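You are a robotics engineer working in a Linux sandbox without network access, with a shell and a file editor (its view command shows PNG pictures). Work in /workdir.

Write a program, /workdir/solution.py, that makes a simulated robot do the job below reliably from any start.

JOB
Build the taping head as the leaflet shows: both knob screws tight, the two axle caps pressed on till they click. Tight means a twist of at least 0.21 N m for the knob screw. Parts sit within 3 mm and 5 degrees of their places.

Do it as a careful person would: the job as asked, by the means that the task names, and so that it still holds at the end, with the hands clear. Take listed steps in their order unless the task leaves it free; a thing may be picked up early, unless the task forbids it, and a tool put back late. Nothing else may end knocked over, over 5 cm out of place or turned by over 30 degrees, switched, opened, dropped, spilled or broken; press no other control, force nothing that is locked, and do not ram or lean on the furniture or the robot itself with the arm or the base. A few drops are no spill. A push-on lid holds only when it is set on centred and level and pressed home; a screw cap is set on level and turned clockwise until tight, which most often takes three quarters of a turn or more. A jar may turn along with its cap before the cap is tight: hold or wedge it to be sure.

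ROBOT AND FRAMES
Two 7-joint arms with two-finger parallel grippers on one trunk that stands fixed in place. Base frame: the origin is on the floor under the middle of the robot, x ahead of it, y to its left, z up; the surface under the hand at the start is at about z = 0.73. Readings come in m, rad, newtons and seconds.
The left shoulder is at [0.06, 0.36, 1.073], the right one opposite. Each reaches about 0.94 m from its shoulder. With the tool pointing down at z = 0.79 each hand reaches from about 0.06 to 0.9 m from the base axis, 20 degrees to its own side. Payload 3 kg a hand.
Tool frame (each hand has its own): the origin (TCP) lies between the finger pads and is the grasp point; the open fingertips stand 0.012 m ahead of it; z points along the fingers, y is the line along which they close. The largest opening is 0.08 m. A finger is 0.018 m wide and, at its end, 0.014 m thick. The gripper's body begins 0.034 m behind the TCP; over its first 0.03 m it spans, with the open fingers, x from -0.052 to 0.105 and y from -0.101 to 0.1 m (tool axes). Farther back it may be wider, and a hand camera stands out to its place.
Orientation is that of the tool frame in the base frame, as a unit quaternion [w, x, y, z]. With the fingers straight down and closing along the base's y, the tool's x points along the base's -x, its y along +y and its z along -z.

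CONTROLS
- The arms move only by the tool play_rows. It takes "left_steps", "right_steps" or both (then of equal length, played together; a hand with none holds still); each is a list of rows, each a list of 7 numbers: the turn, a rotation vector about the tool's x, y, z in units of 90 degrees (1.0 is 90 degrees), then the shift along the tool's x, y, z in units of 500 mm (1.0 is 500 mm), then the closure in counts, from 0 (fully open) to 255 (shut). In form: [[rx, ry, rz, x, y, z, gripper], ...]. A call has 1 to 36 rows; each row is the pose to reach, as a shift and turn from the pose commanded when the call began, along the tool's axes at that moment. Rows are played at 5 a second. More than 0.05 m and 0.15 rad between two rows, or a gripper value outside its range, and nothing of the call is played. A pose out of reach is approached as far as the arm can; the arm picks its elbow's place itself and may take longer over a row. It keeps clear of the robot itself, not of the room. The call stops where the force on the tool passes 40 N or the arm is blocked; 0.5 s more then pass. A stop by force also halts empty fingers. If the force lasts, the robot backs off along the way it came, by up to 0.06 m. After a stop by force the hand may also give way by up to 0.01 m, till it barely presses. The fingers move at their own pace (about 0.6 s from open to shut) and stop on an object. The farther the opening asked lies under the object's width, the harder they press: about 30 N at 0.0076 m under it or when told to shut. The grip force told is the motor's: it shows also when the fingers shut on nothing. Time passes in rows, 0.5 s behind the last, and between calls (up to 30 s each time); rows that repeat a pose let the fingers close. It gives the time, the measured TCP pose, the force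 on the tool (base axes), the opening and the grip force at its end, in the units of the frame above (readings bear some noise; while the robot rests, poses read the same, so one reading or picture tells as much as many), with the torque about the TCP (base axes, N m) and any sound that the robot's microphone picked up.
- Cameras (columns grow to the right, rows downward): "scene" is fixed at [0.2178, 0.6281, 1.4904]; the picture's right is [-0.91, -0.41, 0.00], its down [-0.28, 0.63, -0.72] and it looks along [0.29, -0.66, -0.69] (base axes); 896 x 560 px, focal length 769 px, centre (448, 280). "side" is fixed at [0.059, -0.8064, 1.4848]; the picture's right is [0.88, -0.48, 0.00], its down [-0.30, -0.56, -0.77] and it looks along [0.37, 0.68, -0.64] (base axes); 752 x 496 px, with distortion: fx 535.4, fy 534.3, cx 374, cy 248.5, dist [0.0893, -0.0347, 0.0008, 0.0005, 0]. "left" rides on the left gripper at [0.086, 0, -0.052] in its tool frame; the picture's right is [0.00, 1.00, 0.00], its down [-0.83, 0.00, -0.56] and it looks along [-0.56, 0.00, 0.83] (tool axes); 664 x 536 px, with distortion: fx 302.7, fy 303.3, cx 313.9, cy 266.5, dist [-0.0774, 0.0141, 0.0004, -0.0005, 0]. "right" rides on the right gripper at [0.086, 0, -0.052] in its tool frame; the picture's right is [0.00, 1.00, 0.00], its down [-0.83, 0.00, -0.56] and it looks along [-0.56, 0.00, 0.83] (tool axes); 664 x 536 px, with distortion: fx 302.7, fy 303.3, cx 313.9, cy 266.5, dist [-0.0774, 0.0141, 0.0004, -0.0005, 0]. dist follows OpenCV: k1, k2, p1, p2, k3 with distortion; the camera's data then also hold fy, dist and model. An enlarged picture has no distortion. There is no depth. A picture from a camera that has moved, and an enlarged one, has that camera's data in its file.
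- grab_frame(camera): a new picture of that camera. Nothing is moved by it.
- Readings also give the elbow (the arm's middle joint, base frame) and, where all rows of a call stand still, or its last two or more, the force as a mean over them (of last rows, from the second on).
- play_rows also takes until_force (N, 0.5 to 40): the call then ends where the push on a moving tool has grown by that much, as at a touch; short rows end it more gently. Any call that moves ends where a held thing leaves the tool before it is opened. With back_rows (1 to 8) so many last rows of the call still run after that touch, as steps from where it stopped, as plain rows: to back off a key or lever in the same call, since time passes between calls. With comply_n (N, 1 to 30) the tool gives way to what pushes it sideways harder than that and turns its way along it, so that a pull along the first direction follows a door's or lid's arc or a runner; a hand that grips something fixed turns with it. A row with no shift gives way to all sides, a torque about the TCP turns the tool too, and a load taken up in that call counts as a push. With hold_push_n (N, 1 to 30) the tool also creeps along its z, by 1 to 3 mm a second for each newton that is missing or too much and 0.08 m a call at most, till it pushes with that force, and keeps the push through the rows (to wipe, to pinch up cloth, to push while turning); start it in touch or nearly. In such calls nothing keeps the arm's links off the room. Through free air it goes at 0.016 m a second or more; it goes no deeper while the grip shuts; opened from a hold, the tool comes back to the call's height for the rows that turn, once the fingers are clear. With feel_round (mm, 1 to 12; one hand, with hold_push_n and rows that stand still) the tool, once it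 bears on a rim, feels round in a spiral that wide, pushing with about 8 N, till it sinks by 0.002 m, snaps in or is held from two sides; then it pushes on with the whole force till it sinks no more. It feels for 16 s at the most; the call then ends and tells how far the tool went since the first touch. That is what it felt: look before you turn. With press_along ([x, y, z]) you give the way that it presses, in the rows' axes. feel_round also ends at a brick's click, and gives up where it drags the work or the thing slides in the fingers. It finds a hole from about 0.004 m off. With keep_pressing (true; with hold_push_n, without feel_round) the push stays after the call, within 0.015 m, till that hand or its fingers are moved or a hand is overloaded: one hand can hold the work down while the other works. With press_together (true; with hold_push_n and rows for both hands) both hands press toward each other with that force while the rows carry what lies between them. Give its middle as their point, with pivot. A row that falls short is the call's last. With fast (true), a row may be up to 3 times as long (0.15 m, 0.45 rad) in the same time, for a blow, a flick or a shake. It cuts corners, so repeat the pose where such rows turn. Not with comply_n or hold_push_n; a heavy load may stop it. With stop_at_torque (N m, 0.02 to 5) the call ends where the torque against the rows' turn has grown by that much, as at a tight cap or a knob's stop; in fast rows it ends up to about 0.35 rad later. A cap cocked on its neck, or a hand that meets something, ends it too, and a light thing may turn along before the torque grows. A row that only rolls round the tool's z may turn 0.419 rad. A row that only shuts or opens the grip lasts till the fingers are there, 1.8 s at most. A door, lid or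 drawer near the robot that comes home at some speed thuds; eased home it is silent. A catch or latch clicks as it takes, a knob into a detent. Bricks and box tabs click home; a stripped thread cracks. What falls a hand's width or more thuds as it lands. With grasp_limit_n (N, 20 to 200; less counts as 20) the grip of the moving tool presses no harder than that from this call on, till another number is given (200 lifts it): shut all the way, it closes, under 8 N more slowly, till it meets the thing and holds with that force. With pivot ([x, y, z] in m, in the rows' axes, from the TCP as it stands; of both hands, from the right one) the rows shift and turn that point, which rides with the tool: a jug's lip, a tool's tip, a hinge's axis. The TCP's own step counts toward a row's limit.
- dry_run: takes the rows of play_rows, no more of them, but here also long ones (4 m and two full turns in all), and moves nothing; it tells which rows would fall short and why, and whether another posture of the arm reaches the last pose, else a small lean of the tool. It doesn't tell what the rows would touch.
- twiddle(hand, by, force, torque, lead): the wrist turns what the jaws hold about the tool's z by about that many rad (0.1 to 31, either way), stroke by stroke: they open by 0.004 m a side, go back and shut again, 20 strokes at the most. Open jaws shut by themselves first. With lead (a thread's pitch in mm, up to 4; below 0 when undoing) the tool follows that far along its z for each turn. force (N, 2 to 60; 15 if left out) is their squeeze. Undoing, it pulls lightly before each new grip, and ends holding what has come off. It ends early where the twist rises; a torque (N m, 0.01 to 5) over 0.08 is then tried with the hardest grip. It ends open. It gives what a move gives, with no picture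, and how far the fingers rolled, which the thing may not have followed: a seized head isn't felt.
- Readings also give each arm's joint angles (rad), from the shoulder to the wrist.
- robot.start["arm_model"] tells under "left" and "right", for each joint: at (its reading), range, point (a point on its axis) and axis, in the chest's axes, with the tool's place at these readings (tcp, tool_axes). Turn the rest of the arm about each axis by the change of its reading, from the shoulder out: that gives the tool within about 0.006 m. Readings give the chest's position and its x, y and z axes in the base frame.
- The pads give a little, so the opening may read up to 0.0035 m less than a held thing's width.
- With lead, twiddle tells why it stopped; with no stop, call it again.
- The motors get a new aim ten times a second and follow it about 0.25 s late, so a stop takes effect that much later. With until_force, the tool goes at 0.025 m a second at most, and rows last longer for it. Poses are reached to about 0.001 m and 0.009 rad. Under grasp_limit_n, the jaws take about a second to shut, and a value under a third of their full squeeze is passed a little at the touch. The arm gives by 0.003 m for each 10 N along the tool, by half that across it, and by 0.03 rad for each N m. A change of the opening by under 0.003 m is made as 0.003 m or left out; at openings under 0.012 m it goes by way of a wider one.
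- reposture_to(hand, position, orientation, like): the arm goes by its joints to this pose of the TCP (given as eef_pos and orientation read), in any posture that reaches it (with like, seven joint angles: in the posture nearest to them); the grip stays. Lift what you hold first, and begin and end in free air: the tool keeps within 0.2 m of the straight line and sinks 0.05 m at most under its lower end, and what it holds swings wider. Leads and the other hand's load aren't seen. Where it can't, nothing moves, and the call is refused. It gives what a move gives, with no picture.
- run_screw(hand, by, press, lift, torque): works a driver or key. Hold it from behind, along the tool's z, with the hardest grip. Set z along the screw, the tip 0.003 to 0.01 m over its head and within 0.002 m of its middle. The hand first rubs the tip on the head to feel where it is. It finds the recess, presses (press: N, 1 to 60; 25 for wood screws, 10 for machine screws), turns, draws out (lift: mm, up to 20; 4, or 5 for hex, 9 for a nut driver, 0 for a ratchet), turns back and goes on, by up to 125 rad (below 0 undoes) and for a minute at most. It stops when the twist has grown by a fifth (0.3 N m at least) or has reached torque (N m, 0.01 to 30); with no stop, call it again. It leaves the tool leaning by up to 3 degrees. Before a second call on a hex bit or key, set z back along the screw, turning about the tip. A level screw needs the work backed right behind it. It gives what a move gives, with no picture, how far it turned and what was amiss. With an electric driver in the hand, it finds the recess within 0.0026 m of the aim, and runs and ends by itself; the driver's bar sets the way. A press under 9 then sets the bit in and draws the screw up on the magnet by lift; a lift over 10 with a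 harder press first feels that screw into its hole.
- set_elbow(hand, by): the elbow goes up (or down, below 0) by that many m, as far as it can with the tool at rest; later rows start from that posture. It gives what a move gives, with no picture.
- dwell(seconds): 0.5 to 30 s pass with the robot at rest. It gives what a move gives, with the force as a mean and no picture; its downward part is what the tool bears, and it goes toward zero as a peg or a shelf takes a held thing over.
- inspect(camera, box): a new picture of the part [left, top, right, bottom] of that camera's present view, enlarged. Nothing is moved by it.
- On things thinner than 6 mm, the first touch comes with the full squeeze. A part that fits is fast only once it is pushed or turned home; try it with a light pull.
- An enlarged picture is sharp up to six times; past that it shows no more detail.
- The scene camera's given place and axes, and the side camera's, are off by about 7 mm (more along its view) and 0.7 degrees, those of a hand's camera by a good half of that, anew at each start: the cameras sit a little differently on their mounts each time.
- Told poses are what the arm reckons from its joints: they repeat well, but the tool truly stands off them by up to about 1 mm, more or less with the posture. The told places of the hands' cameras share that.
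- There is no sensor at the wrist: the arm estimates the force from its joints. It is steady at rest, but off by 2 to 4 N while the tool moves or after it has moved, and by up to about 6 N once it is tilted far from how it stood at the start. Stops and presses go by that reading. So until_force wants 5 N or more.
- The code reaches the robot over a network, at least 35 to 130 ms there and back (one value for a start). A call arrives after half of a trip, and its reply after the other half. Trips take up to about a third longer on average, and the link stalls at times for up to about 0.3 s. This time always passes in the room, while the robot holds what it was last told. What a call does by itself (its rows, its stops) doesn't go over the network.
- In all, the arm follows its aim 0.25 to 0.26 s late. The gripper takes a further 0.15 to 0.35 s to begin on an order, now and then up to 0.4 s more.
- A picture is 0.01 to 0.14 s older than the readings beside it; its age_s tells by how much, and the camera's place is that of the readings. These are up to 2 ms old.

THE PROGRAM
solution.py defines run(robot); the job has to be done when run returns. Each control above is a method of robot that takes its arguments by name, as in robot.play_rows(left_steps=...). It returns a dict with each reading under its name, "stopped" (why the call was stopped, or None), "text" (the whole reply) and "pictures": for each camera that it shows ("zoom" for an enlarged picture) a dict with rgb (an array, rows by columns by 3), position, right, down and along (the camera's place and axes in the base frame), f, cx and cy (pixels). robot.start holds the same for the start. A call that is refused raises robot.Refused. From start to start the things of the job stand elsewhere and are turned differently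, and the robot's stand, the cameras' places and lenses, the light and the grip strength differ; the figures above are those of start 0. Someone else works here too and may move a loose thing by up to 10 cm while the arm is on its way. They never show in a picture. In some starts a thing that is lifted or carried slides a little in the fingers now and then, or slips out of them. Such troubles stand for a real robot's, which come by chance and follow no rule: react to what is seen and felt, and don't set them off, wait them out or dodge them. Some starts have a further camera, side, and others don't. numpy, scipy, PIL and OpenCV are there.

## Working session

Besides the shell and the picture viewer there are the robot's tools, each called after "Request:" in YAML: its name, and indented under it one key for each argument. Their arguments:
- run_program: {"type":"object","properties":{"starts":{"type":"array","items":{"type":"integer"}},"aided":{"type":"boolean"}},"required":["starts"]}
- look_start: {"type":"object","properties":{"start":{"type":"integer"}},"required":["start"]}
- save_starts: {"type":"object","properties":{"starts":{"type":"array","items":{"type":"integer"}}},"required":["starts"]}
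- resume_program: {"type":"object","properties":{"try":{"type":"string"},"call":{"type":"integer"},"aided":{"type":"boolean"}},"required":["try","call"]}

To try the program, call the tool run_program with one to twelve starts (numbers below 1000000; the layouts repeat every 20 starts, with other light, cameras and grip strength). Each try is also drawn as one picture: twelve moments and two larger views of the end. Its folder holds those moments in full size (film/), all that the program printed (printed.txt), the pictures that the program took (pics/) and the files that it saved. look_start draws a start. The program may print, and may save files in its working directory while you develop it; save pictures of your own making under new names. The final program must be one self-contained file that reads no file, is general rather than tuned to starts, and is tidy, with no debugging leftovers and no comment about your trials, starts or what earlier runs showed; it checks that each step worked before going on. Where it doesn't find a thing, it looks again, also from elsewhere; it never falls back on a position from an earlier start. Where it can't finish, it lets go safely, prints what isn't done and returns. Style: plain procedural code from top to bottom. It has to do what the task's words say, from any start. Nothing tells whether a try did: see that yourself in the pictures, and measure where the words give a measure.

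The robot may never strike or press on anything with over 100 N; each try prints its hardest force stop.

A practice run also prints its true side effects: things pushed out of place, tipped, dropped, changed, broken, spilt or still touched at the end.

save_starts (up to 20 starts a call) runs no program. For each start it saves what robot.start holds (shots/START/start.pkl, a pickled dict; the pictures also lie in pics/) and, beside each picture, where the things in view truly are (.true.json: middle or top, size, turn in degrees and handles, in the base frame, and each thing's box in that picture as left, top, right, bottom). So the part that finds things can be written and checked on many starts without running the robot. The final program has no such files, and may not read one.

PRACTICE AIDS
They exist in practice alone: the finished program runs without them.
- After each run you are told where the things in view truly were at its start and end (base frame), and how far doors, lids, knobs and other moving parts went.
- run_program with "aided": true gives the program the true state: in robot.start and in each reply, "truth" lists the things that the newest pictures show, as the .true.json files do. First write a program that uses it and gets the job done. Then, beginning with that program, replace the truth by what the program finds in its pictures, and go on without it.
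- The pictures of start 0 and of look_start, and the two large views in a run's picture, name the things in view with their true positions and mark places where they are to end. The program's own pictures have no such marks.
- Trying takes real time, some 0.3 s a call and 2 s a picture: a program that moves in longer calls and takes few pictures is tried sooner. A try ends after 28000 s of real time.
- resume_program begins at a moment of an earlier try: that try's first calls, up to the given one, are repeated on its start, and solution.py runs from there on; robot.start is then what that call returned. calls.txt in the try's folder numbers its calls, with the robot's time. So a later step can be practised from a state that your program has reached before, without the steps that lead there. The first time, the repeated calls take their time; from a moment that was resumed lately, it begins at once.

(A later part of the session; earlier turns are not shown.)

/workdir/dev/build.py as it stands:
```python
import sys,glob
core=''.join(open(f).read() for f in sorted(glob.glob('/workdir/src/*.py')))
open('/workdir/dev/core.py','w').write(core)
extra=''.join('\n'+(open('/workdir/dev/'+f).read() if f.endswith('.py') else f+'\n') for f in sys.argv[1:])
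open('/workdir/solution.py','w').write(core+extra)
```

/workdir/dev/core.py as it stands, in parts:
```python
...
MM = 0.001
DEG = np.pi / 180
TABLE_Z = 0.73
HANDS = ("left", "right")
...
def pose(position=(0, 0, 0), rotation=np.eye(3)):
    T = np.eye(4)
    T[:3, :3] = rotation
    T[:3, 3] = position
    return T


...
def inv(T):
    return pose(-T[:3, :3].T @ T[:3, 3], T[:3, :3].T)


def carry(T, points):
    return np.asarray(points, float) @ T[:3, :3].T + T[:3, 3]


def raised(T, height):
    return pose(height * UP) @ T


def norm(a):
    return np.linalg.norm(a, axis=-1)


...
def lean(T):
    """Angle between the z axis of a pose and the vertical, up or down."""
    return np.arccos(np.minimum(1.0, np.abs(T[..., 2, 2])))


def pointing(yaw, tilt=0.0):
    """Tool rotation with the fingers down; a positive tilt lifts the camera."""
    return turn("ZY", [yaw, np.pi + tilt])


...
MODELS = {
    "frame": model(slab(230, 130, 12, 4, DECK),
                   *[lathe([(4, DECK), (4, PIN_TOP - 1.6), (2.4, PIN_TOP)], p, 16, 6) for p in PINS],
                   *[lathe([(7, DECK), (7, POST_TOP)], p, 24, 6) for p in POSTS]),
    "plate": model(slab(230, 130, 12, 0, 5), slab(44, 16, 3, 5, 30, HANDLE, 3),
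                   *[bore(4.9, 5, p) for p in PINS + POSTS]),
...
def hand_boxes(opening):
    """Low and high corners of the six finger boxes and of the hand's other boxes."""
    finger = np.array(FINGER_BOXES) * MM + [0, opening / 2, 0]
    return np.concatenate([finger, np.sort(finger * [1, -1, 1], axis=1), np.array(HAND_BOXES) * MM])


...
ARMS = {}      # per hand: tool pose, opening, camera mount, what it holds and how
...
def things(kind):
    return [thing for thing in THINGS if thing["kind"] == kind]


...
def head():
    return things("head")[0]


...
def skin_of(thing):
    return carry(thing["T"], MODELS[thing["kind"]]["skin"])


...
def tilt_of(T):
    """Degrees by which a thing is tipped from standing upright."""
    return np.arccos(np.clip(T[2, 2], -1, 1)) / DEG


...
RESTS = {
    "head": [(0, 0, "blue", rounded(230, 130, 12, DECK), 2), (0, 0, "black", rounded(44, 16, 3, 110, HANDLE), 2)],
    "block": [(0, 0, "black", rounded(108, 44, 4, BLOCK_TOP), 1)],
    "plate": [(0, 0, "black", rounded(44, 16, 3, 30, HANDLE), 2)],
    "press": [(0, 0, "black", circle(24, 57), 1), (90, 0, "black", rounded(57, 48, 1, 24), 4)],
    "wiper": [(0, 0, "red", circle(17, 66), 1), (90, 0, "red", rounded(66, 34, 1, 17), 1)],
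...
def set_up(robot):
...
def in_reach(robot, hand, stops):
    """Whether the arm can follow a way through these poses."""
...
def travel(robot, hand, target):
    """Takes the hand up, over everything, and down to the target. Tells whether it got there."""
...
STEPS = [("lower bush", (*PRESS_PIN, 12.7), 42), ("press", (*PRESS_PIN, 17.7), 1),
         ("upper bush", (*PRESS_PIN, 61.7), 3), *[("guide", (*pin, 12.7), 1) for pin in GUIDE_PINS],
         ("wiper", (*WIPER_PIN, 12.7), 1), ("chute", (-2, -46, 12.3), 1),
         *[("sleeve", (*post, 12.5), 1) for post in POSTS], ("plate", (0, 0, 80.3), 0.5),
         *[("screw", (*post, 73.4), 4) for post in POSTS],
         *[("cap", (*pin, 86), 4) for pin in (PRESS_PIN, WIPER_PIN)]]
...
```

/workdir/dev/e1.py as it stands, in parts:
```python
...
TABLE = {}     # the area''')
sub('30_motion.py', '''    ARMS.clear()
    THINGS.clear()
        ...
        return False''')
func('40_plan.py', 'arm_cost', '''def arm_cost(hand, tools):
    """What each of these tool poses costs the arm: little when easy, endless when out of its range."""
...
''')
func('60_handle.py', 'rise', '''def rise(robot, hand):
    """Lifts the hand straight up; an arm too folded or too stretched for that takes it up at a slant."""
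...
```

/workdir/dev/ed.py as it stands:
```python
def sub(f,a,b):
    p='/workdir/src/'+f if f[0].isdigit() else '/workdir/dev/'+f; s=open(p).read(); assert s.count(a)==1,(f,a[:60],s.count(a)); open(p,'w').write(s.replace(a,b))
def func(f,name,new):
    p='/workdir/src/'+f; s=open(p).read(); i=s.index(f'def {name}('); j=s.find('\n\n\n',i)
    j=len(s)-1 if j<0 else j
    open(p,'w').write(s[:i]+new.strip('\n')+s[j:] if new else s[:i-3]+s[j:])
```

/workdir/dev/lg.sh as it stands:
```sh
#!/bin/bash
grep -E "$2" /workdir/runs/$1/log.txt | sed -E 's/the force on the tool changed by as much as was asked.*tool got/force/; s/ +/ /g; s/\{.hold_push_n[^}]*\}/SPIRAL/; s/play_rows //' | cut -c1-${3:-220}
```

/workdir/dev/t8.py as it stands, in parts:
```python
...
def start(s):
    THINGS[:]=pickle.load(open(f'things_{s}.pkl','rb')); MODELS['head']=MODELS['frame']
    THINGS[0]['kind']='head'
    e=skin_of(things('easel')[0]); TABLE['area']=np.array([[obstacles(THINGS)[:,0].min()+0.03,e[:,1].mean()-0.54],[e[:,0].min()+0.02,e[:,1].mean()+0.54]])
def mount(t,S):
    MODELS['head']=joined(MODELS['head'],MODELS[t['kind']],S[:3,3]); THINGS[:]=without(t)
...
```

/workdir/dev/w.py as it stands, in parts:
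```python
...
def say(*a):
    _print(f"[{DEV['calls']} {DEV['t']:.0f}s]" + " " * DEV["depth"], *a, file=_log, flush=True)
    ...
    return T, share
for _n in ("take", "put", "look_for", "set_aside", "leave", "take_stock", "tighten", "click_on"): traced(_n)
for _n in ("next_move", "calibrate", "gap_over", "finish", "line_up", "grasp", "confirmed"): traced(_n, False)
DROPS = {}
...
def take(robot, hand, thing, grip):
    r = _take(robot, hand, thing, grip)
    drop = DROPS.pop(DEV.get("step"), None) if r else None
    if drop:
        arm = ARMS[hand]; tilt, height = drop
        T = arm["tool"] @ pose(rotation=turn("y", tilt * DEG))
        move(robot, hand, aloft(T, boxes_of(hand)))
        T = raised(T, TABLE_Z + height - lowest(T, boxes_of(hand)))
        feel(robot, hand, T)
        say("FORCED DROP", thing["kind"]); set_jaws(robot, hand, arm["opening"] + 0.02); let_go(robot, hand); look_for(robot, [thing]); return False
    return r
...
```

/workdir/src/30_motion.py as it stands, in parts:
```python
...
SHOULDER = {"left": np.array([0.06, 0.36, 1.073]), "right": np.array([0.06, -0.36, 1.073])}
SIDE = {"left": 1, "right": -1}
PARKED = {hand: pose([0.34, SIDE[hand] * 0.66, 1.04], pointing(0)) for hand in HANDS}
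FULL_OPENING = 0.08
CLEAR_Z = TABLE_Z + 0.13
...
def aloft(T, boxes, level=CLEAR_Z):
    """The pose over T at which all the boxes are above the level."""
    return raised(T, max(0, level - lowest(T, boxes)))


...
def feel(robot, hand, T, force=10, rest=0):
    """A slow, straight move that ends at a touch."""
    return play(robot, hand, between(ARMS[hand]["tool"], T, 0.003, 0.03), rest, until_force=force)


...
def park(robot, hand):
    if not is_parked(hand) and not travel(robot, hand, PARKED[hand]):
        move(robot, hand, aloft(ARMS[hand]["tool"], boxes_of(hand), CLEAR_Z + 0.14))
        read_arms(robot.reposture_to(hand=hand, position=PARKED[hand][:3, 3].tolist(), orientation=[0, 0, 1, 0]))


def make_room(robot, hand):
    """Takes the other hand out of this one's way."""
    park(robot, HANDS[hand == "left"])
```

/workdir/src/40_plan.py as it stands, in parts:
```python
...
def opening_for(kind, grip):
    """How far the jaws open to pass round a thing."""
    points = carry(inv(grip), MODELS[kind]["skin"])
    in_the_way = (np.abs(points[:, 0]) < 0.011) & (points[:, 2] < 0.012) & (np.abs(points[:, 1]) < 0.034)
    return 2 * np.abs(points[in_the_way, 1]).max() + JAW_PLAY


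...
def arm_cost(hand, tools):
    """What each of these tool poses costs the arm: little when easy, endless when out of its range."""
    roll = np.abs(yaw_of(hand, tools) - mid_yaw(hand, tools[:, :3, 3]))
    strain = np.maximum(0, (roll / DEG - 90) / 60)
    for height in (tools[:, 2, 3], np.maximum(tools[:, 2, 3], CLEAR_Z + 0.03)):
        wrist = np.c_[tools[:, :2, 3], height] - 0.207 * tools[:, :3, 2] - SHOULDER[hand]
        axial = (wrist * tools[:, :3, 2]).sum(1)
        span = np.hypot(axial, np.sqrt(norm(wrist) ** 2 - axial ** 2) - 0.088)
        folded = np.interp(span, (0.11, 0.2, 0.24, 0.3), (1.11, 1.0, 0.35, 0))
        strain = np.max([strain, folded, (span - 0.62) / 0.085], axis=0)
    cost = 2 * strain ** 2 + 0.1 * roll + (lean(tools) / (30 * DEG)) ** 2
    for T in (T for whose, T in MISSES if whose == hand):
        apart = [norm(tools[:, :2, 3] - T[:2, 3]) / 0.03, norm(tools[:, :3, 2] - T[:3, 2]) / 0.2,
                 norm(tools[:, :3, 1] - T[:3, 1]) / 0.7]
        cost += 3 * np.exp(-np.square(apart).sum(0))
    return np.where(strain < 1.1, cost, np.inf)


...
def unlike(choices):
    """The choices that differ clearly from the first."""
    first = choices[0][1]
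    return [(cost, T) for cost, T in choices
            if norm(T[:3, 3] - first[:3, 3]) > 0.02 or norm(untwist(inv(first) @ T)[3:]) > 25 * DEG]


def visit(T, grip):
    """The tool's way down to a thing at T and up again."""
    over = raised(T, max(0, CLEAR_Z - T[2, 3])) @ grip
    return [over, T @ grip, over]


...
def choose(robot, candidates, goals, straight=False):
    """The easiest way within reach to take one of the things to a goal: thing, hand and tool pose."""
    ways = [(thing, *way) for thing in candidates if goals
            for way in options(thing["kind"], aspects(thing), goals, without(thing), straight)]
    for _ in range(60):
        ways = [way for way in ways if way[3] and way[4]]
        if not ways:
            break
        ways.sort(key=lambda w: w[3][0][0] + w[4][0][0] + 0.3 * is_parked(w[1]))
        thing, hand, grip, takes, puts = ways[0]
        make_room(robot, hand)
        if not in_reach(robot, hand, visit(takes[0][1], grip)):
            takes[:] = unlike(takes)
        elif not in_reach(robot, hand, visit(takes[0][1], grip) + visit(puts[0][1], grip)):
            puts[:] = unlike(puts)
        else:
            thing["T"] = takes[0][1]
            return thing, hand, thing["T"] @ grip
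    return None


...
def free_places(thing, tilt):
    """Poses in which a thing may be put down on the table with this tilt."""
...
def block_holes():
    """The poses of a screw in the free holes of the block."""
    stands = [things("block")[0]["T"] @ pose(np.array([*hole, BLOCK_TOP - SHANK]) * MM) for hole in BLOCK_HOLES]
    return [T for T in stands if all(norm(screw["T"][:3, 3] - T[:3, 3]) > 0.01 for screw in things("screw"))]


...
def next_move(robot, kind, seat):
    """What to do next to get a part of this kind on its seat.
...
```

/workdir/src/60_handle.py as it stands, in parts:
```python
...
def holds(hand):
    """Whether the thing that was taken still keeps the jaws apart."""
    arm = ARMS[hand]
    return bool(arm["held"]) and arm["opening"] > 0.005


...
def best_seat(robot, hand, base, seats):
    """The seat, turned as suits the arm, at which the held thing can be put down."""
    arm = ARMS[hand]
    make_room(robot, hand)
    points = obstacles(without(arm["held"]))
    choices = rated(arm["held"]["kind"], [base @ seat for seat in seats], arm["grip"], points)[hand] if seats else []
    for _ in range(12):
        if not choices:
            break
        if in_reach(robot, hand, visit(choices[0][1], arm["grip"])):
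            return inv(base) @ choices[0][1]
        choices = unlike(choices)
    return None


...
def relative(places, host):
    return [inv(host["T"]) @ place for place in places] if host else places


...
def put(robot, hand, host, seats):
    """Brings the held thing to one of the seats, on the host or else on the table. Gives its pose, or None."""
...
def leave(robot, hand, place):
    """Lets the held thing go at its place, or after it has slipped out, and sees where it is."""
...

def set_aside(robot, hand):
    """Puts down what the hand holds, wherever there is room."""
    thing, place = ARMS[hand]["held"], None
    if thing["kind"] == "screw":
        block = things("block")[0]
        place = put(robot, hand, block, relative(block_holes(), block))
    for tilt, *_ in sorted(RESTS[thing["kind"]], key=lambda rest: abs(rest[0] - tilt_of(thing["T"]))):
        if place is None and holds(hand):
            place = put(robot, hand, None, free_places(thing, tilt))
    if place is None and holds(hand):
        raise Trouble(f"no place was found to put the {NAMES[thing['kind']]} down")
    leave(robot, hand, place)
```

```bash
cd /workdir && N=22 python dev/sum.py 020_start6 020_start7[02] 020_start80 | cut -c1-210
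```

```text
##### 020_start61 [548 989s] end | 
##### 020_start62 [683 1362s] end | 
   | [97 145s] > take right screw@[ 0.537 -0.16 0.741] [-0.0055 0. 0.0295]y-193t65.5
  10 plate | [404 529s] dry left left hand would fall short: row 3, 4 (row 3: the arm would meet the other arm; short by 0.099 m and 0.07 rad; no clear posture reaches the last pose from here; 
  10 plate | [404 529s] travel FAILED left [ 0.3085 -0.3987 0.8744]y-97t19.9 at [ 0.3987 -0.0803 0.8827]y-87t19.8
  10 plate | [404 529s] < take = False cpu0.0
  10 plate | [407 535s] dry right right hand would fall short: row 3, 4, 5 (row 3: joint 2, 4 at its end (1 is at the shoulder); short by 0.017 m and 0.07 rad; another posture of the arm reaches
  10 plate | [408 535s] dry right right hand would fall short: row 4, 5 (row 4: joint 2, 4 at its end (1 is at the shoulder); short by 0.131 m and 0.0 rad; another posture of the arm reaches the
  10 plate | [409 535s] dry right right hand would fall short: row 3, 4, 5 (row 3: joint 2, 4 at its end (1 is at the shoulder); short by 0.016 m and 0.07 rad; another posture of the arm reaches
  12 screw | [520 827s] dry right right hand would fall short: row 1, 2, 3 (row 1: the arm would meet the other arm; short by 0.003 m and 0.297 rad; another posture of the arm reaches the last p
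  12 screw | [521 827s] dry right right hand would fall short: row 1, 2, 3 (row 1: the arm would meet the other arm; short by 0.002 m and 0.14 rad; another posture of the arm reaches the last po
  12 screw | [522 827s] dry right right hand would fall short: row 2, 3, 4 (row 2: the arm would meet the other arm; short by 0.004 m and 0.489 rad; no clear posture reaches the last pose from h
  12 screw | [526 836s] dry left left hand would fall short: row 3, 4, 5 (row 3: the arm would meet the robot's body; short by 0.16 m and 0.279 rad; another posture of the arm reaches the last 
  13 cap | [649 1323s] play_rows {'until_force': 28} | heard: snap / stopped in row 5 (right hand): the force on the tool passed its limit at 40 N (the readings are from after the stop); the commanded pose is n
  14 cap | [676 1352s] play_rows {'until_force': 10} | stopped in row 4 (right hand): force | F [-0.8, -0.9, -0.5] M [0.13, 0.09, 0.0] gap 0.0167 z 0.8407
  14 cap | [677 1353s] play_rows {'until_force': 28} | heard: snap / stopped in row 5 (right hand): the force on the tool passed its limit at 40 N (the readings are from after the stop); the commanded pose is n
##### 020_start63 [678 1168s] end | 
   | [69 106s] > take right screw@[ 0.744 -0.117 0.739] [-0.0055 0. 0.0295]y-6t65.5
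  2 upper bush | [163 235s] play_rows {} | heard: thud / stopped in row 11 (left hand): the held thing left the tool; the commanded pose is now the measured one | F [0.5, 0.0, -1.0] M [0.13, 0.08, -0.07] gap 0.
  2 upper bush | [163 235s] < put = None cpu0.1
  2 upper bush | [165 238s] > look_for (guide@[0.602 0.405 0.894])
  2 upper bush | [174 252s] find guide ['[0.571 0.37 0.742] 0.86/1.60 t90', '[0.727 0.175 0.762] 0.55/0.92 t0', '[0.781 0.265 0.763] 0.42/0.82 t0']
  9 sleeve | [411 571s] play_rows {} | stopped in row 4 (left hand): the held thing left the tool; the commanded pose is now the measured one | F [0.4, 0.3, -1.7] M [-0.16, -0.02, 0.02] gap 0.0 z 0.8308
  9 sleeve | [413 574s] > look_for (sleeve@[0.781 0.264 0.806])
  9 sleeve | [422 589s] find sleeve ['[0.781 0.264 0.764] 0.75/1.23 t0']
  9 sleeve | [425 595s] < take = False cpu1.3
##### 020_start64 [543 995s] end | 
##### 020_start65 [550 943s] end | 
   | [72 102s] > take right screw@[ 0.7 -0.242 0.74 ] [-0.0043 -0.0005 0.0311]y-186t46.3
  12 screw | [445 690s] MULTI 0.83 d[ 0.3 0.3 -0.4]
  13 cap | [516 902s] play_rows {'until_force': 28} | heard: snap / stopped in row 5 (right hand): force | F [-3.3, -3.5, 3.6] M [0.33, -0.11, -0.2] gap 0.017 z 0.8324
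##### 020_start66 [687 1138s] end | 
   | [74 114s] > take right screw@[ 0.438 -0.191 0.741] [-0.0046 -0. 0.0308]y-180t50.5
  4 guide | [224 294s] play_rows {} | heard: thud / stopped in row 3 (left hand): the held thing left the tool; the commanded pose is now the measured one | F [-2.5, -0.2, 0.7] M [-0.13, -0.23, 0.0] gap 0.0 z 0
  4 guide | [224 294s] travel FAILED left [ 0.4526 -0.0367 0.9171]y-90t0.1 at [0.4924 0.1511 0.9169]y-54t0.2
  4 guide | [224 294s] < put = None cpu0.0
  4 guide | [226 297s] > look_for (guide@[0.492 0.151 0.893])
  4 guide | [235 310s] find guide ['[0.501 0.232 0.742] 0.71/1.37 t90', '[ 0.438 -0.078 0.763] 0.35/0.90 t0', '[ 0.32 -0.195 0.775] 0.32/0.70 t0']
  5 guide | [284 372s] fit grip guide share 0.96 n129 d[1.6 0.4 1.3] r[0.1 3.4 0.1] TRUE d[-2. 0.4 -1.6] tilt 0 vs 3.6
  5 guide | [289 380s] fit measure_thing guide share 0.22 n129 d[-6.8 1.6 -0. ] r[0. 0. 0.5]
  5 guide | [289 380s] MULTI 0.96 d[-0.9 -4.1 0.4]
  5 guide | [302 393s] play_rows {} | stopped in row 5 (left hand): the held thing left the tool; the commanded pose is now the measured one | F [-1.3, 0.8, 1.0] M [-0.1, -0.13, -0.02] gap 0.0 z 0.8424
  5 guide | [304 396s] > look_for (guide@[ 0.243 -0.008 0.819])
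  5 guide | [313 411s] find guide ['[ 0.245 -0.007 0.764] 0.81/1.22 t0']
  5 guide | [316 417s] < take = False cpu1.7
  10 plate | [452 581s] dry left left hand would fall short: row 2, 3, 4 (row 2: the arm would meet the other arm; short by 0.031 m and 0.017 rad; another posture of the arm reaches the last po
  10 plate | [453 581s] dry left left hand would fall short: row 2, 3, 4 (row 2: the arm would meet the other arm; short by 0.01 m and 0.017 rad; another posture of the arm reaches the last pos
  10 plate | [454 581s] dry left left hand would fall short: row 2, 3, 4 (row 2: the arm would meet the other arm; short by 0.02 m and 0.017 rad; another posture of the arm reaches the last pos
  10 plate | [455 581s] dry left left hand would fall short: row 2, 3, 4 (row 2: the arm would meet the other arm; short by 0.02 m and 0.035 rad; another posture of the arm reaches the last pos
  10 plate | [456 581s] dry left left hand would fall short: row 2, 4 (row 2: the arm would meet the other arm; short by 0.01 m and 0.017 rad; another posture of the arm reaches the last pose)
  10 plate | [459 588s] dry right right hand would fall short: row 3, 4, 5 (row 3: joint 2, 4 at its end (1 is at the shoulder); short by 0.08 m and 0.279 rad; another posture of the arm reaches
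  10 plate | [460 588s] dry right right hand would fall short: row 3, 4, 5 (row 3: joint 2, 4 at its end (1 is at the shoulder); short by 0.067 m and 0.227 rad; another posture of the arm reache
  10 plate | [461 588s] dry right right hand would fall short: row 3, 4, 5 (row 3: joint 2, 4 at its end (1 is at the shoulder); short by 0.083 m and 0.279 rad; another posture of the arm reache
  10 plate | [470 597s] dry left left hand would fall short: row 3, 4 (row 3: the arm would meet the other arm; short by 0.036 m and 0.0 rad; another posture of the arm reaches the last pose)
  ... 38
##### 020_start67 [625 1072s] end | 
  4 guide | [215 288s] play_rows {} | stopped in row 4 (right hand): the held thing left the tool; the commanded pose is now the measured one | F [0.8, 2.3, 3.7] M [-0.27, 0.16, -0.09] gap 0.0 z 0.8308
  4 guide | [217 291s] > look_for (guide@[0.429 0.205 0.806])
  4 guide | [228 311s] find guide ['[0.428 0.204 0.763] 0.85/1.35 t0', '[ 0.645 -0.037 0.775] 0.43/0.84 t0', '[ 0.639 -0.051 0.775] 0.32/0.72 t0']
  4 guide | [231 317s] < take = False cpu1.2
  9 sleeve | [383 510s] play_rows {} | stopped in row 5 (right hand): the held thing left the tool; the commanded pose is now the measured one | F [0.7, 1.0, 1.7] M [-0.07, -0.08, -0.02] gap 0.0 z 0.8442
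  9 sleeve | [385 512s] > look_for (sleeve@[ 0.608 -0.616 0.818])
  9 sleeve | [394 527s] find sleeve ['[ 0.609 -0.617 0.763] 0.69/1.11 t0', '[ 0.482 -0.264 0.794] 0.40/0.78 t0']
  9 sleeve | [397 532s] < take = False cpu1.3
  13 cap | [591 1033s] play_rows {'until_force': 28} | heard: snap / stopped in row 5 (right hand): force | F [0.6, 0.0, 4.1] M [0.07, 0.0, 0.21] gap 0.017 z 0.8312
  14 cap | [619 1062s] play_rows {'until_force': 28} | heard: snap / stopped in row 5 (right hand): force | F [-0.4, 1.6, 2.0] M [-0.3, -0.18, 0.07] gap 0.0166 z 0.8334
##### 020_start68 [568 1040s] end | 
  11 screw | [403 566s] fit measure_thing screw share 0.94 n105 d[ 0. -4.7 -0.1] r[0. 0. 8.2]
  13 cap | [532 984s] play_rows {'until_force': 28} | heard: snap / stopped in row 5 (right hand): force | F [0.3, -1.6, 1.1] M [0.18, -0.08, -0.01] gap 0.017 z 0.8322
##### 020_start70 [563 988s] end | 
  1 press | [97 132s] fit measure_thing press share 0.18 n194 d[ 0.9 -0.4 -0. ] r[ 0. 0. -1.3]
  1 press | [97 132s] MULTI 0.21 d[8.1 0.1 0.1]
  1 press | [99 136s] > look_for (press@[0.471 0.158 0.759])
  1 press | [108 150s] find press ['[0.56 0.141 0.759] 0.83/1.57 t0', '[ 0.499 -0.272 0.77 ] 0.35/0.98 t0', '[0.557 0.138 0.753] 0.30/0.87 t90']
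  1 press | [111 156s] < take = False cpu2.0
  6 wiper | [271 352s] play_rows {'until_force': 10} | stopped in row 4 (right hand): force | F [0.5, 0.2, 1.7] M [-0.09, 0.1, 0.09] gap 0.0332 z 0.8805
  6 wiper | [272 353s] play_rows {'until_force': 12} | stopped in row 3 (right hand): force | F [0.1, -0.6, 3.3] M [-0.13, 0.02, -0.06] gap 0.0332 z 0.8804
  6 wiper | [273 362s] play_rows hold_push | the right tool went since the first touch: [-0.0002, -0.0007, -0.0793] | F [0.3, 0.3, 4.1] M [-0.12, -0.16, 0.16] gap 0.0332 z 0.8009
  13 cap | [529 951s] play_rows {'until_force': 28} | heard: snap / stopped in row 5 (right hand): force | F [-0.2, -0.2, 2.5] M [-0.01, -0.39, 0.24] gap 0.0167 z 0.8311
  14 cap | [557 980s] play_rows {'until_force': 28} | heard: snap / stopped in row 5 (right hand): force | F [0.3, 0.6, 1.6] M [-0.2, -0.29, 0.21] gap 0.017 z 0.8314
##### 020_start72 [564 984s] end | 
  6 wiper | [249 332s] play_rows {'until_force': 10} | stopped in row 24 (right hand): force | F [-0.3, -0.2, -0.2] M [-0.11, 0.05, -0.03] gap 0.0333 z 0.8213
  11 screw | [388 501s] fit measure_thing block share 0.37 n13 d[0.1 0.3 0. ] r[-0. -0. 0.1]
  11 screw | [388 501s] MULTI 0.37 d[0.1 0.3 0. ]
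  11 screw | [389 504s] > look_for (block@[ 0.615 -0.341 0.745])
  11 screw | [401 528s] find block ['[ 0.615 -0.341 0.745] 0.98/1.50 t0']
  11 screw | [415 549s] fit measure_thing block share 0.37 n13 d[0.1 0. 0. ] r[-0. -0. 0.3]
  11 screw | [415 549s] MULTI 0.37 d[0.1 0. 0. ]
##### 020_start80 [597 1058s] end | 
  10 plate | [357 467s] fit measure_thing plate share 0.18 n300 d[0.5 1.4 0. ] r[ 0. -0. 1.1]
  10 plate | [357 467s] MULTI 0.17 d[ 0.5 1.4 -0. ]
  10 plate | [359 471s] > look_for (plate@[ 0.455 -0.454 0.745])
  10 plate | [369 488s] find plate ['[ 0.4 -0.388 0.745] 0.89/1.60 t0', '[ 0.53 -0.363 0.748] 0.31/0.81 t0']
  10 plate | [372 494s] < take = False cpu2.2
  13 cap | [556 1012s] fit grip cap share 1.00 n60 d[-2.9 0.1 1.3] r[-0.1 -1.4 -0. ] TRUE d[ 1.8 0.1 -0.3] tilt 0 vs 1.3
  14 cap | [591 1048s] play_rows {'until_force': 28} | heard: snap / stopped in row 5 (right hand): force | F [1.9, 1.6, -0.6] M [0.04, -0.1, 0.25] gap 0.0169 z 0.8321
```

```bash
cd /workdir && for s in 66 62; do sed -n '/===== step 10/,/===== step 11/p' runs/020_start$s/log.txt | sed -E 's/the force on the tool changed by as much as was asked.*tool got/force/; s/ +/ /g; s/hand would fall short//; s/; another posture of the arm reaches the last pose//' | cut -c1-190 | grep -vE "fit |residual|lowered|< (grasp|line_up|put|gap|finish)"; done; sed -n '/===== step 12/,/===== step 13/p' runs/020_start62/log.txt | grep -E "next_move|dry" | cut -c1-200
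```

```text
[451 581s] ===== step 10 plate
[452 581s] dry left left : row 2, 3, 4 (row 2: the arm would meet the other arm; short by 0.031 m and 0.017 rad; another posture of the arm reaches the last po
[453 581s] dry left left : row 2, 3, 4 (row 2: the arm would meet the other arm; short by 0.01 m and 0.017 rad; another posture of the arm reaches the last pos
[454 581s] dry left left : row 2, 3, 4 (row 2: the arm would meet the other arm; short by 0.02 m and 0.017 rad; another posture of the arm reaches the last pos
[455 581s] dry left left : row 2, 3, 4 (row 2: the arm would meet the other arm; short by 0.02 m and 0.035 rad; another posture of the arm reaches the last pos
[456 581s] dry left left : row 2, 4 (row 2: the arm would meet the other arm; short by 0.01 m and 0.017 rad)
[459 588s] dry right right : row 3, 4, 5 (row 3: joint 2, 4 at its end (1 is at the shoulder); short by 0.08 m and 0.279 rad; another posture of the arm reaches
[460 588s] dry right right : row 3, 4, 5 (row 3: joint 2, 4 at its end (1 is at the shoulder); short by 0.067 m and 0.227 rad; another posture of the arm reache
[461 588s] dry right right : row 3, 4, 5 (row 3: joint 2, 4 at its end (1 is at the shoulder); short by 0.083 m and 0.279 rad; another posture of the arm reache
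[463 588s] < next_move = (plate@[ 0.287 -0.312 0.745], left, [ 0.2849 -0.3136 0.7522]y-90t20.1, ([ 0.4078 -0.0487 0.8117]y-90t0.1), head@[ 0.408 -0.049 0.78 ]) cpu0.1
[468 595s] > take left plate@[ 0.287 -0.312 0.745] [ 0.0021 -0.002 0.0224]y0t20.0
[470 597s] dry left left : row 3, 4 (row 3: the arm would meet the other arm; short by 0.036 m and 0.0 rad)
[470 597s] travel FAILED left [ 0.2849 -0.3136 0.8744]y-90t20.1 at [ 0.4059 -0.051 0.8832]y-90t20.0
[470 597s] < take = False cpu0.0
[471 597s] dry left left : row 2, 3, 4 (row 2: the arm would meet the other arm; short by 0.024 m and 0.035 rad; another posture of the arm reaches the last po
[472 597s] dry left left : row 2, 3, 4 (row 2: the arm would meet the other arm; short by 0.034 m and 0.07 rad; another posture of the arm reaches the last pos
[473 597s] dry left left : row 2, 3, 4 (row 2: the arm would meet the other arm; short by 0.012 m and 0.035 rad; another posture of the arm reaches the last po
[474 597s] dry left left : row 2, 4 (row 2: the arm would meet the other arm; short by 0.018 m and 0.052 rad)
[475 597s] dry left left : row 2, 3, 4 (row 2: the arm would meet the other arm; short by 0.035 m and 0.017 rad; another posture of the arm reaches the last po
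[478 603s] dry right right : row 3, 4, 5 (row 3: joint 2, 4 at its end (1 is at the shoulder); short by 0.08 m and 0.279 rad; another posture of the arm reaches
[479 603s] dry right right : row 3, 4, 5 (row 3: joint 2, 4 at its end (1 is at the shoulder); short by 0.067 m and 0.227 rad; another posture of the arm reache
[480 603s] dry right right : row 3, 4, 5 (row 3: joint 2, 4 at its end (1 is at the shoulder); short by 0.083 m and 0.279 rad; another posture of the arm reache
[481 603s] dry right right : row 3, 4, 5 (row 3: joint 2, 4 at its end (1 is at the shoulder); short by 0.022 m and 0.087 rad; no clear posture reaches the last
[482 603s] dry right right : row 3, 4, 5 (row 3: joint 2, 4 at its end (1 is at the shoulder); short by 0.082 m and 0.297 rad; another posture of the arm reache
[484 603s] < next_move = (plate@[ 0.287 -0.312 0.745], right, [ 0.2849 -0.3086 0.7528]y90t29.9, ([ 0.4079 -0.0488 0.8116]y-90t0.1), head@[ 0.408 -0.049 0.78 ]) cpu0.1
[489 610s] > take right plate@[ 0.287 -0.312 0.745] [-0.003 -0.002 0.0229]y-180t30.0
[498 621s] play_rows {'until_force': 10} | | F [-0.9, -1.2, 0.6] M [0.18, -0.01, 0.08] gap 0.0283 z 0.7528
[500 628s] < take = True cpu0.2
[500 628s] > put right head@[ 0.408 -0.049 0.78 ] ([-0. -0. 0.0808]y0t0.0)
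[508 637s] play_rows {'until_force': 10} | | F [-0.2, 0.5, -2.2] M [0.26, -0.13, 0.13] gap 0.016 z 0.8347
[512 640s] ===== step 11 screw
[393 514s] ===== step 10 plate
[397 519s] < next_move = (plate@[ 0.31 -0.401 0.744], left, [ 0.3085 -0.3987 0.7517]y-97t19.9, ([ 0.4004 -0.0803 0.811 ]y-87t0.2), head@[ 0.4 -0.08 0.78]) cpu0.1
[402 527s] > take left plate@[ 0.31 -0.401 0.744] [-0.0021 -0.002 0.0224]y0t20.0
[404 529s] dry left left : row 3, 4 (row 3: the arm would meet the other arm; short by 0.099 m and 0.07 rad; no clear posture reaches the last pose from here; 
[404 529s] travel FAILED left [ 0.3085 -0.3987 0.8744]y-97t19.9 at [ 0.3987 -0.0803 0.8827]y-87t19.8
[404 529s] < take = False cpu0.0
[407 535s] dry right right : row 3, 4, 5 (row 3: joint 2, 4 at its end (1 is at the shoulder); short by 0.017 m and 0.07 rad; another posture of the arm reaches
[408 535s] dry right right : row 4, 5 (row 4: joint 2, 4 at its end (1 is at the shoulder); short by 0.131 m and 0.0 rad; another posture of the arm reaches the
[409 535s] dry right right : row 3, 4, 5 (row 3: joint 2, 4 at its end (1 is at the shoulder); short by 0.016 m and 0.07 rad; another posture of the arm reaches
[411 535s] < next_move = (plate@[ 0.31 -0.401 0.744], right, [ 0.308 -0.4028 0.7517]y83t20.1, ([ 0.4003 -0.0826 0.8112]y-87t0.1), head@[ 0.4 -0.083 0.78 ]) cpu0.1
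[416 542s] > take right plate@[ 0.31 -0.401 0.744] [ 0.0021 -0.002 0.0224]y-180t20.0
[425 553s] play_rows {'until_force': 10} | | F [-1.0, 0.3, 0.7] M [-0.01, 0.02, 0.08] gap 0.0279 z 0.7549
[427 559s] < take = True cpu0.2
[427 559s] > put right head@[ 0.4 -0.08 0.779] ([0. 0. 0.0808]y0t0.0)
[435 568s] play_rows {'until_force': 10} | | F [-1.5, -0.5, 0.4] M [0.23, -0.04, 0.1] gap 0.0159 z 0.8362
[439 572s] ===== step 11 screw
[497 795s] < next_move = (screw@[ 0.437 -0.266  0.741], right, [ 0.4377 -0.2575  0.751 ]y83t0.0, ([0.5867 0.4714 0.7332]y0t65.5, [0.5889 0.4635 0.7332]y30t65.5, [0.5947 0.4576 0.7332]y60t65.5, [0.6027
[520 827s]  dry right right hand would fall short: row 1, 2, 3 (row 1: the arm would meet the other arm; short by 0.003 m and 0.297 rad; another posture of the arm reaches the last p
[521 827s]  dry right right hand would fall short: row 1, 2, 3 (row 1: the arm would meet the other arm; short by 0.002 m and 0.14 rad; another posture of the arm reaches the last po
[522 827s]  dry right right hand would fall short: row 2, 3, 4 (row 2: the arm would meet the other arm; short by 0.004 m and 0.489 rad; no clear posture reaches the last pose from h
[526 836s]  dry left left hand would fall short: row 3, 4, 5 (row 3: the arm would meet the robot's body; short by 0.16 m and 0.279 rad; another posture of the arm reaches the last 
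[528 836s] < next_move = (screw@[0.262 0.211 0.74 ], right, [0.2572 0.2184 0.7502]y-238t0.0, ([0.5867 0.4714 0.7332]y0t65.5, [0.5889 0.4635 0.7332]y30t65.5, [0.5947 0.4576 0.7332]y60t65.5, [0.6027 0.4
[552 874s] < next_move = (screw@[ 0.602 -0.509  0.74 ], right, [ 0.6128 -0.503   0.7491]y29t35.0, ([ 0.4646 -0.4216  0.7481]y-270t0.0, [ 0.4646 -0.3576  0.7481]y-270t0.0), block@[ 0.465 -0.39   0.745]
[578 904s] < next_move = (screw@[ 0.464 -0.422  0.766], right, [ 0.4644 -0.4216  0.7813]y41t0.0, ([ 0.4546 -0.1754  0.8073]y-86t0.3), head@[ 0.4   -0.081  0.787]) cpu0.0
```

```bash
cd /workdir && ls runs/020_start79/film | head -20; python -c "
import cv2
im=cv2.imread('runs/020_start79/film.png'); print(im.shape)
h,w=im.shape[:2]
cv2.imwrite('dev/v.png', cv2.resize(im[int(h*0.55):],None,fx=0.7,fy=0.7,interpolation=cv2.INTER_AREA))"
```

```text
00_0s.png
01_25s.png
02_51s.png
03_80s.png
04_104s.png
05_134s.png
06_175s.png
07_220s.png
08_274s.png
09_344s.png
10_429s.png
11_509s.png
(1000, 1280, 3)
```

View /workdir/dev/v.png

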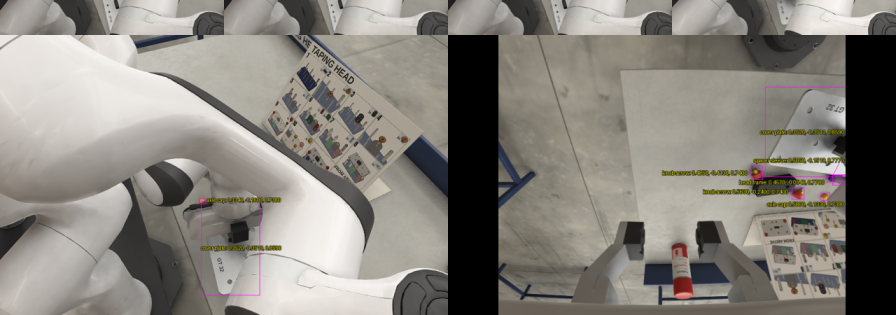

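```bash
cd /workdir && cat > dev/x1.py <<'EOF'

def run(robot):
    set_up(robot)
    travel(robot, "left", pose([0.45, 0.0, 0.92], pointing(-60 * DEG)))
    for px, py, pz, yaw in ((0.34, -0.66, 1.04, 0), (0.18, -0.72, 1.04, -25), (0.06, -0.76, 1.04, -45)):
        print("park", px, py, travel(robot, "right", pose([px, py, pz], pointing(yaw * DEG))))
        for z in (0.88, 0.95):
            for y in (-0.15, -0.25, -0.35, -0.42):
                print(z, y, " ".join(("+" if in_reach(robot, "left", [pose([x, y, z], pointing(-95 * DEG))]) else ".") for x in (0.22, 0.26, 0.30, 0.34, 0.38, 0.42)))
EOF
python dev/build.py x1.py
```

```text
(no output)
```

Request:
run_program:
  starts: [79]
  aided: true

```text
start 79: the program ran to its end; ended at 21 s after 152 calls; force stops 0; side effects: none; picture: runs/021_start79/film.png
truly, at the start (base frame, m): head frame middle [0.457, -0.054, 0.778], turned -90.0 degrees; spacer sleeve middle [0.452, 0.277, 0.764], turned -85.0 degrees; spacer sleeve middle [0.304, 0.318, 0.764], turned 37.0 degrees; guide roller middle [0.362, 0.102, 0.763], turned -158.0 degrees; guide roller middle [0.485, 0.214, 0.763], turned 87.0 degrees; guide roller middle [0.513, 0.114, 0.763], turned 48.0 degrees; wiper roller middle [0.598, 0.248, 0.763], turned 113.0 degrees; press roller middle [0.524, 0.323, 0.758], turned -132.0 degrees; flanged bush middle [0.603, -0.022, 0.739], turned 28.0 degrees; flanged bush middle [0.379, 0.252, 0.739], turned -86.0 degrees; tape chute middle [0.685, 0.151, 0.763], turned 129.0 degrees; cover plate middle [0.352, -0.35, 0.746], turned -99.0 degrees; knob screw middle [0.563, -0.24, 0.74], turned 134.0 degrees; knob screw middle [0.485, -0.413, 0.74], turned -177.0 degrees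; axle cap middle [0.586, -0.133, 0.738], turned 157.0 degrees; axle cap middle [0.334, -0.16, 0.738], turned 70.0 degrees
truly, at the end (base frame, m): head frame middle [0.457, -0.054, 0.778], turned -90.0 degrees; spacer sleeve middle [0.452, 0.277, 0.764], turned -85.0 degrees; spacer sleeve middle [0.304, 0.318, 0.764], turned 37.0 degrees; guide roller middle [0.362, 0.102, 0.763], turned -158.0 degrees; guide roller middle [0.485, 0.214, 0.763], turned 87.0 degrees; guide roller middle [0.513, 0.114, 0.763], turned 48.0 degrees; wiper roller middle [0.598, 0.248, 0.763], turned 113.0 degrees; press roller middle [0.524, 0.323, 0.758], turned -132.0 degrees; flanged bush middle [0.603, -0.022, 0.739], turned 28.0 degrees; flanged bush middle [0.379, 0.252, 0.739], turned -86.0 degrees; tape chute middle [0.685, 0.151, 0.763], turned 129.0 degrees; cover plate middle [0.352, -0.35, 0.746], turned -99.0 degrees; knob screw middle [0.563, -0.24, 0.74], turned 134.0 degrees; knob screw middle [0.485, -0.413, 0.74], turned -177.0 degrees; axle cap middle [0.586, -0.133, 0.738], turned 157.0 degrees; axle cap middle [0.334, -0.16, 0.738], turned 70.0 degrees
park 0.34 -0.66 True
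0.88 -0.15 + + + + + +
0.88 -0.25 + + + + + +
0.88 -0.35 . + + + + +
0.88 -0.42 . . . . . .
0.95 -0.15 + + + + + +
0.95 -0.25 . + + + + +
0.95 -0.35 . + + + + +
0.95 -0.42 . . . . . .
park 0.18 -0.72 True
0.88 -0.15 + + + + + +
0.88 -0.25 + + + + + +
0.88 -0.35 . . + + + +
0.88 -0.42 . . . . . .
0.95 -0.15 + + + + + +
0.95 -0.25 . + + + + +
0.95 -0.35 . + + + + +
0.95 -0.42 . . . . . .
park 0.06 -0.76 True
0.88 -0.15 + + + + + +
0.88 -0.25 + + + + + +
0.88 -0.35 . . + + + +
0.88 -0.42 . . . . . .
0.95 -0.15 + + + + + +
0.95 -0.25 . + + + + +
0.95 -0.35 . . + + + +
0.95 -0.42 . . . . . .
```

```bash
cd /workdir/dev && cat > e3.py <<'EOF'
from ed import *
func('30_motion.py', 'boxes_of', '''def boxes_round(opening, kind, grip):
    """The boxes that enclose a hand and a thing in it."""
    load = carry(inv(grip), MODELS[kind]["skin"])
    return np.concatenate([hand_boxes(opening), [[load.min(0), load.max(0)]]])


def boxes_of(hand):
    """The boxes that enclose the hand as it is, with what it holds."""
    arm = ARMS[hand]
    return boxes_round(arm["opening"], arm["held"]["kind"], arm["grip"]) if arm["held"] else hand_boxes(arm["opening"])
''')
sub('30_motion.py', '''def make_room(robot, hand):
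    """Takes the other hand out of this one's way."""
    park(robot, HANDS[hand == "left"])''', '''def make_room(robot, hand):
    """Takes the other hand out of this one's way."""
    park(robot, OTHER[hand])''')
sub('30_motion.py', '''SIDE = {"left": 1, "right": -1}
''', '''SIDE = {"left": 1, "right": -1}
OTHER = {"left": "right", "right": "left"}
''')
func('40_plan.py', 'visit', '''def visit(kind, T, grip):
    """The tool's way down to a thing at T and up again with it."""
    over = aloft(T @ grip, boxes_round(opening_for(kind, grip), kind, grip))
    return [over, T @ grip, over]
''')
sub('40_plan.py', '''        if not in_reach(robot, hand, visit(takes[0][1], grip)):
            takes[:] = unlike(takes)
        elif not in_reach(robot, hand, visit(takes[0][1], grip) + visit(puts[0][1], grip)):
''', '''        fetch, bring = (visit(thing["kind"], choices[0][1], grip) for choices in (takes, puts))
        if not in_reach(robot, hand, fetch):
            takes[:] = unlike(takes)
        elif not in_reach(robot, hand, fetch + bring):
''')
sub('60_handle.py', 'visit(choices[0][1], arm["grip"])', 'visit(arm["held"]["kind"], choices[0][1], arm["grip"])')
sub('40_plan.py', '''        strain = np.max([strain, folded, (span - 0.62) / 0.085], axis=0)
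    cost = 2 * strain ** 2 + 0.1 * roll + (lean(tools) / (30 * DEG)) ** 2
''', '''        strain = np.max([strain, folded, (span - 0.62) / 0.085], axis=0)
    crowding = np.maximum(0, 0.38 - norm(tools[:, :2, 3] - SHOULDER[OTHER[hand]][:2])) / 0.06
    cost = 2 * strain ** 2 + crowding ** 2 + 0.1 * roll + (lean(tools) / (30 * DEG)) ** 2
''')
func('60_handle.py', 'set_aside', '''def set_aside(robot, hand):
    """Puts down what the hand holds, wherever there is room; if the arm can get nowhere, right where it is."""
    thing, place = ARMS[hand]["held"], None
    if thing["kind"] == "screw":
        block = things("block")[0]
        place = put(robot, hand, block, relative(block_holes(), block))
    for tilt, *_ in sorted(RESTS[thing["kind"]], key=lambda rest: abs(rest[0] - tilt_of(thing["T"]))):
        if place is None and holds(hand):
            place = put(robot, hand, None, free_places(thing, tilt))
    if place is None and holds(hand):
        feel(robot, hand, raised(ARMS[hand]["tool"], TABLE_Z - skin_of(thing)[:, 2].min()))
    leave(robot, hand, place)
''')
EOF
python e3.py && cd .. && python dev/build.py w.py 'MAX_CALLS=1100' && cd dev && cat > t8p.py <<'EOF'
from t8 import *
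for s in range(21,41):
    start(s)
    for k,place,drop in STEPS[:10]:
        mount(things(k)[0],pose(np.array(place)*MM))
    t,h,tool,goals,host=next_move(None,'plate',raised(pose(np.array(STEPS[10][1])*MM),0.0005))
    print(s,h,tool[:2,3].round(3),f'{lean(tool)/DEG:.0f}',f'{arm_cost(h,tool[None])[0]:.1f}', host is head())
EOF
python t8p.py
```

```text
21 right [ 0.374 -0.314] 0 2.0 True
22 right [ 0.309 -0.402] 0 2.3 True
23 right [ 0.599 -0.327] 0 0.1 True
24 right [ 0.436 -0.35 ] 0 1.4 True
25 right [ 0.454 -0.408] 0 1.6 True
26 right [ 0.284 -0.311] 0 2.3 True
27 right [ 0.384 -0.406] 0 0.4 True
28 right [ 0.308 -0.542] 10 0.5 True
29 right [ 0.418 -0.411] 0 0.1 True
30 right [ 0.344 -0.42 ] 10 1.4 True
31 right [ 0.41  -0.367] 0 1.5 True
32 right [ 0.506 -0.305] 0 0.1 True
33 right [ 0.414 -0.252] 0 1.9 True
34 right [ 0.464 -0.437] 0 0.7 True
35 right [ 0.316 -0.284] 20 1.7 True
36 right [ 0.422 -0.467] 0 0.7 True
37 right [ 0.327 -0.451] 20 0.8 True
38 right [ 0.401 -0.249] 0 0.1 True
39 right [ 0.35  -0.349] 10 1.4 True
40 right [ 0.452 -0.454] 0 0.1 True
```

```bash
cd /workdir && cat >> dev/w.py <<'EOF'
DROPSETS = []
_su = set_up
def set_up(robot):
    if DROPSETS:
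        DROPS.update(DROPSETS[int(sum(robot.start["left_joint angles"]) * 1000) % len(DROPSETS)]); say("DROPS", DROPS)
    _su(robot)
EOF
python dev/build.py w.py 'MAX_CALLS=1500
DROPSETS=[{0:(45,0.05), 1:(50,0.03), 7:(50,0.05), 13:(50,0.06)},{2:(40,0.03), 6:(40,0.02), 11:(0,0.08), 10:(0,0.08)},{0:(0,0.12), 1:(15,0.12), 2:(0,0.12), 7:(20,0.12), 12:(0,0.12), 14:(0,0.12)}]' && tail -5 solution.py | cut -c1-150
```

```text
        DROPS.update(DROPSETS[int(sum(robot.start["left_joint angles"]) * 1000) % len(DROPSETS)]); say("DROPS", DROPS)
    _su(robot)

MAX_CALLS=1500
DROPSETS=[{0:(45,0.05), 1:(50,0.03), 7:(50,0.05), 13:(50,0.06)},{2:(40,0.03), 6:(40,0.02), 11:(0,0.08), 10:(0,0.08)},{0:(0,0.12), 1:(15,0.12), 2:(0,0.
```

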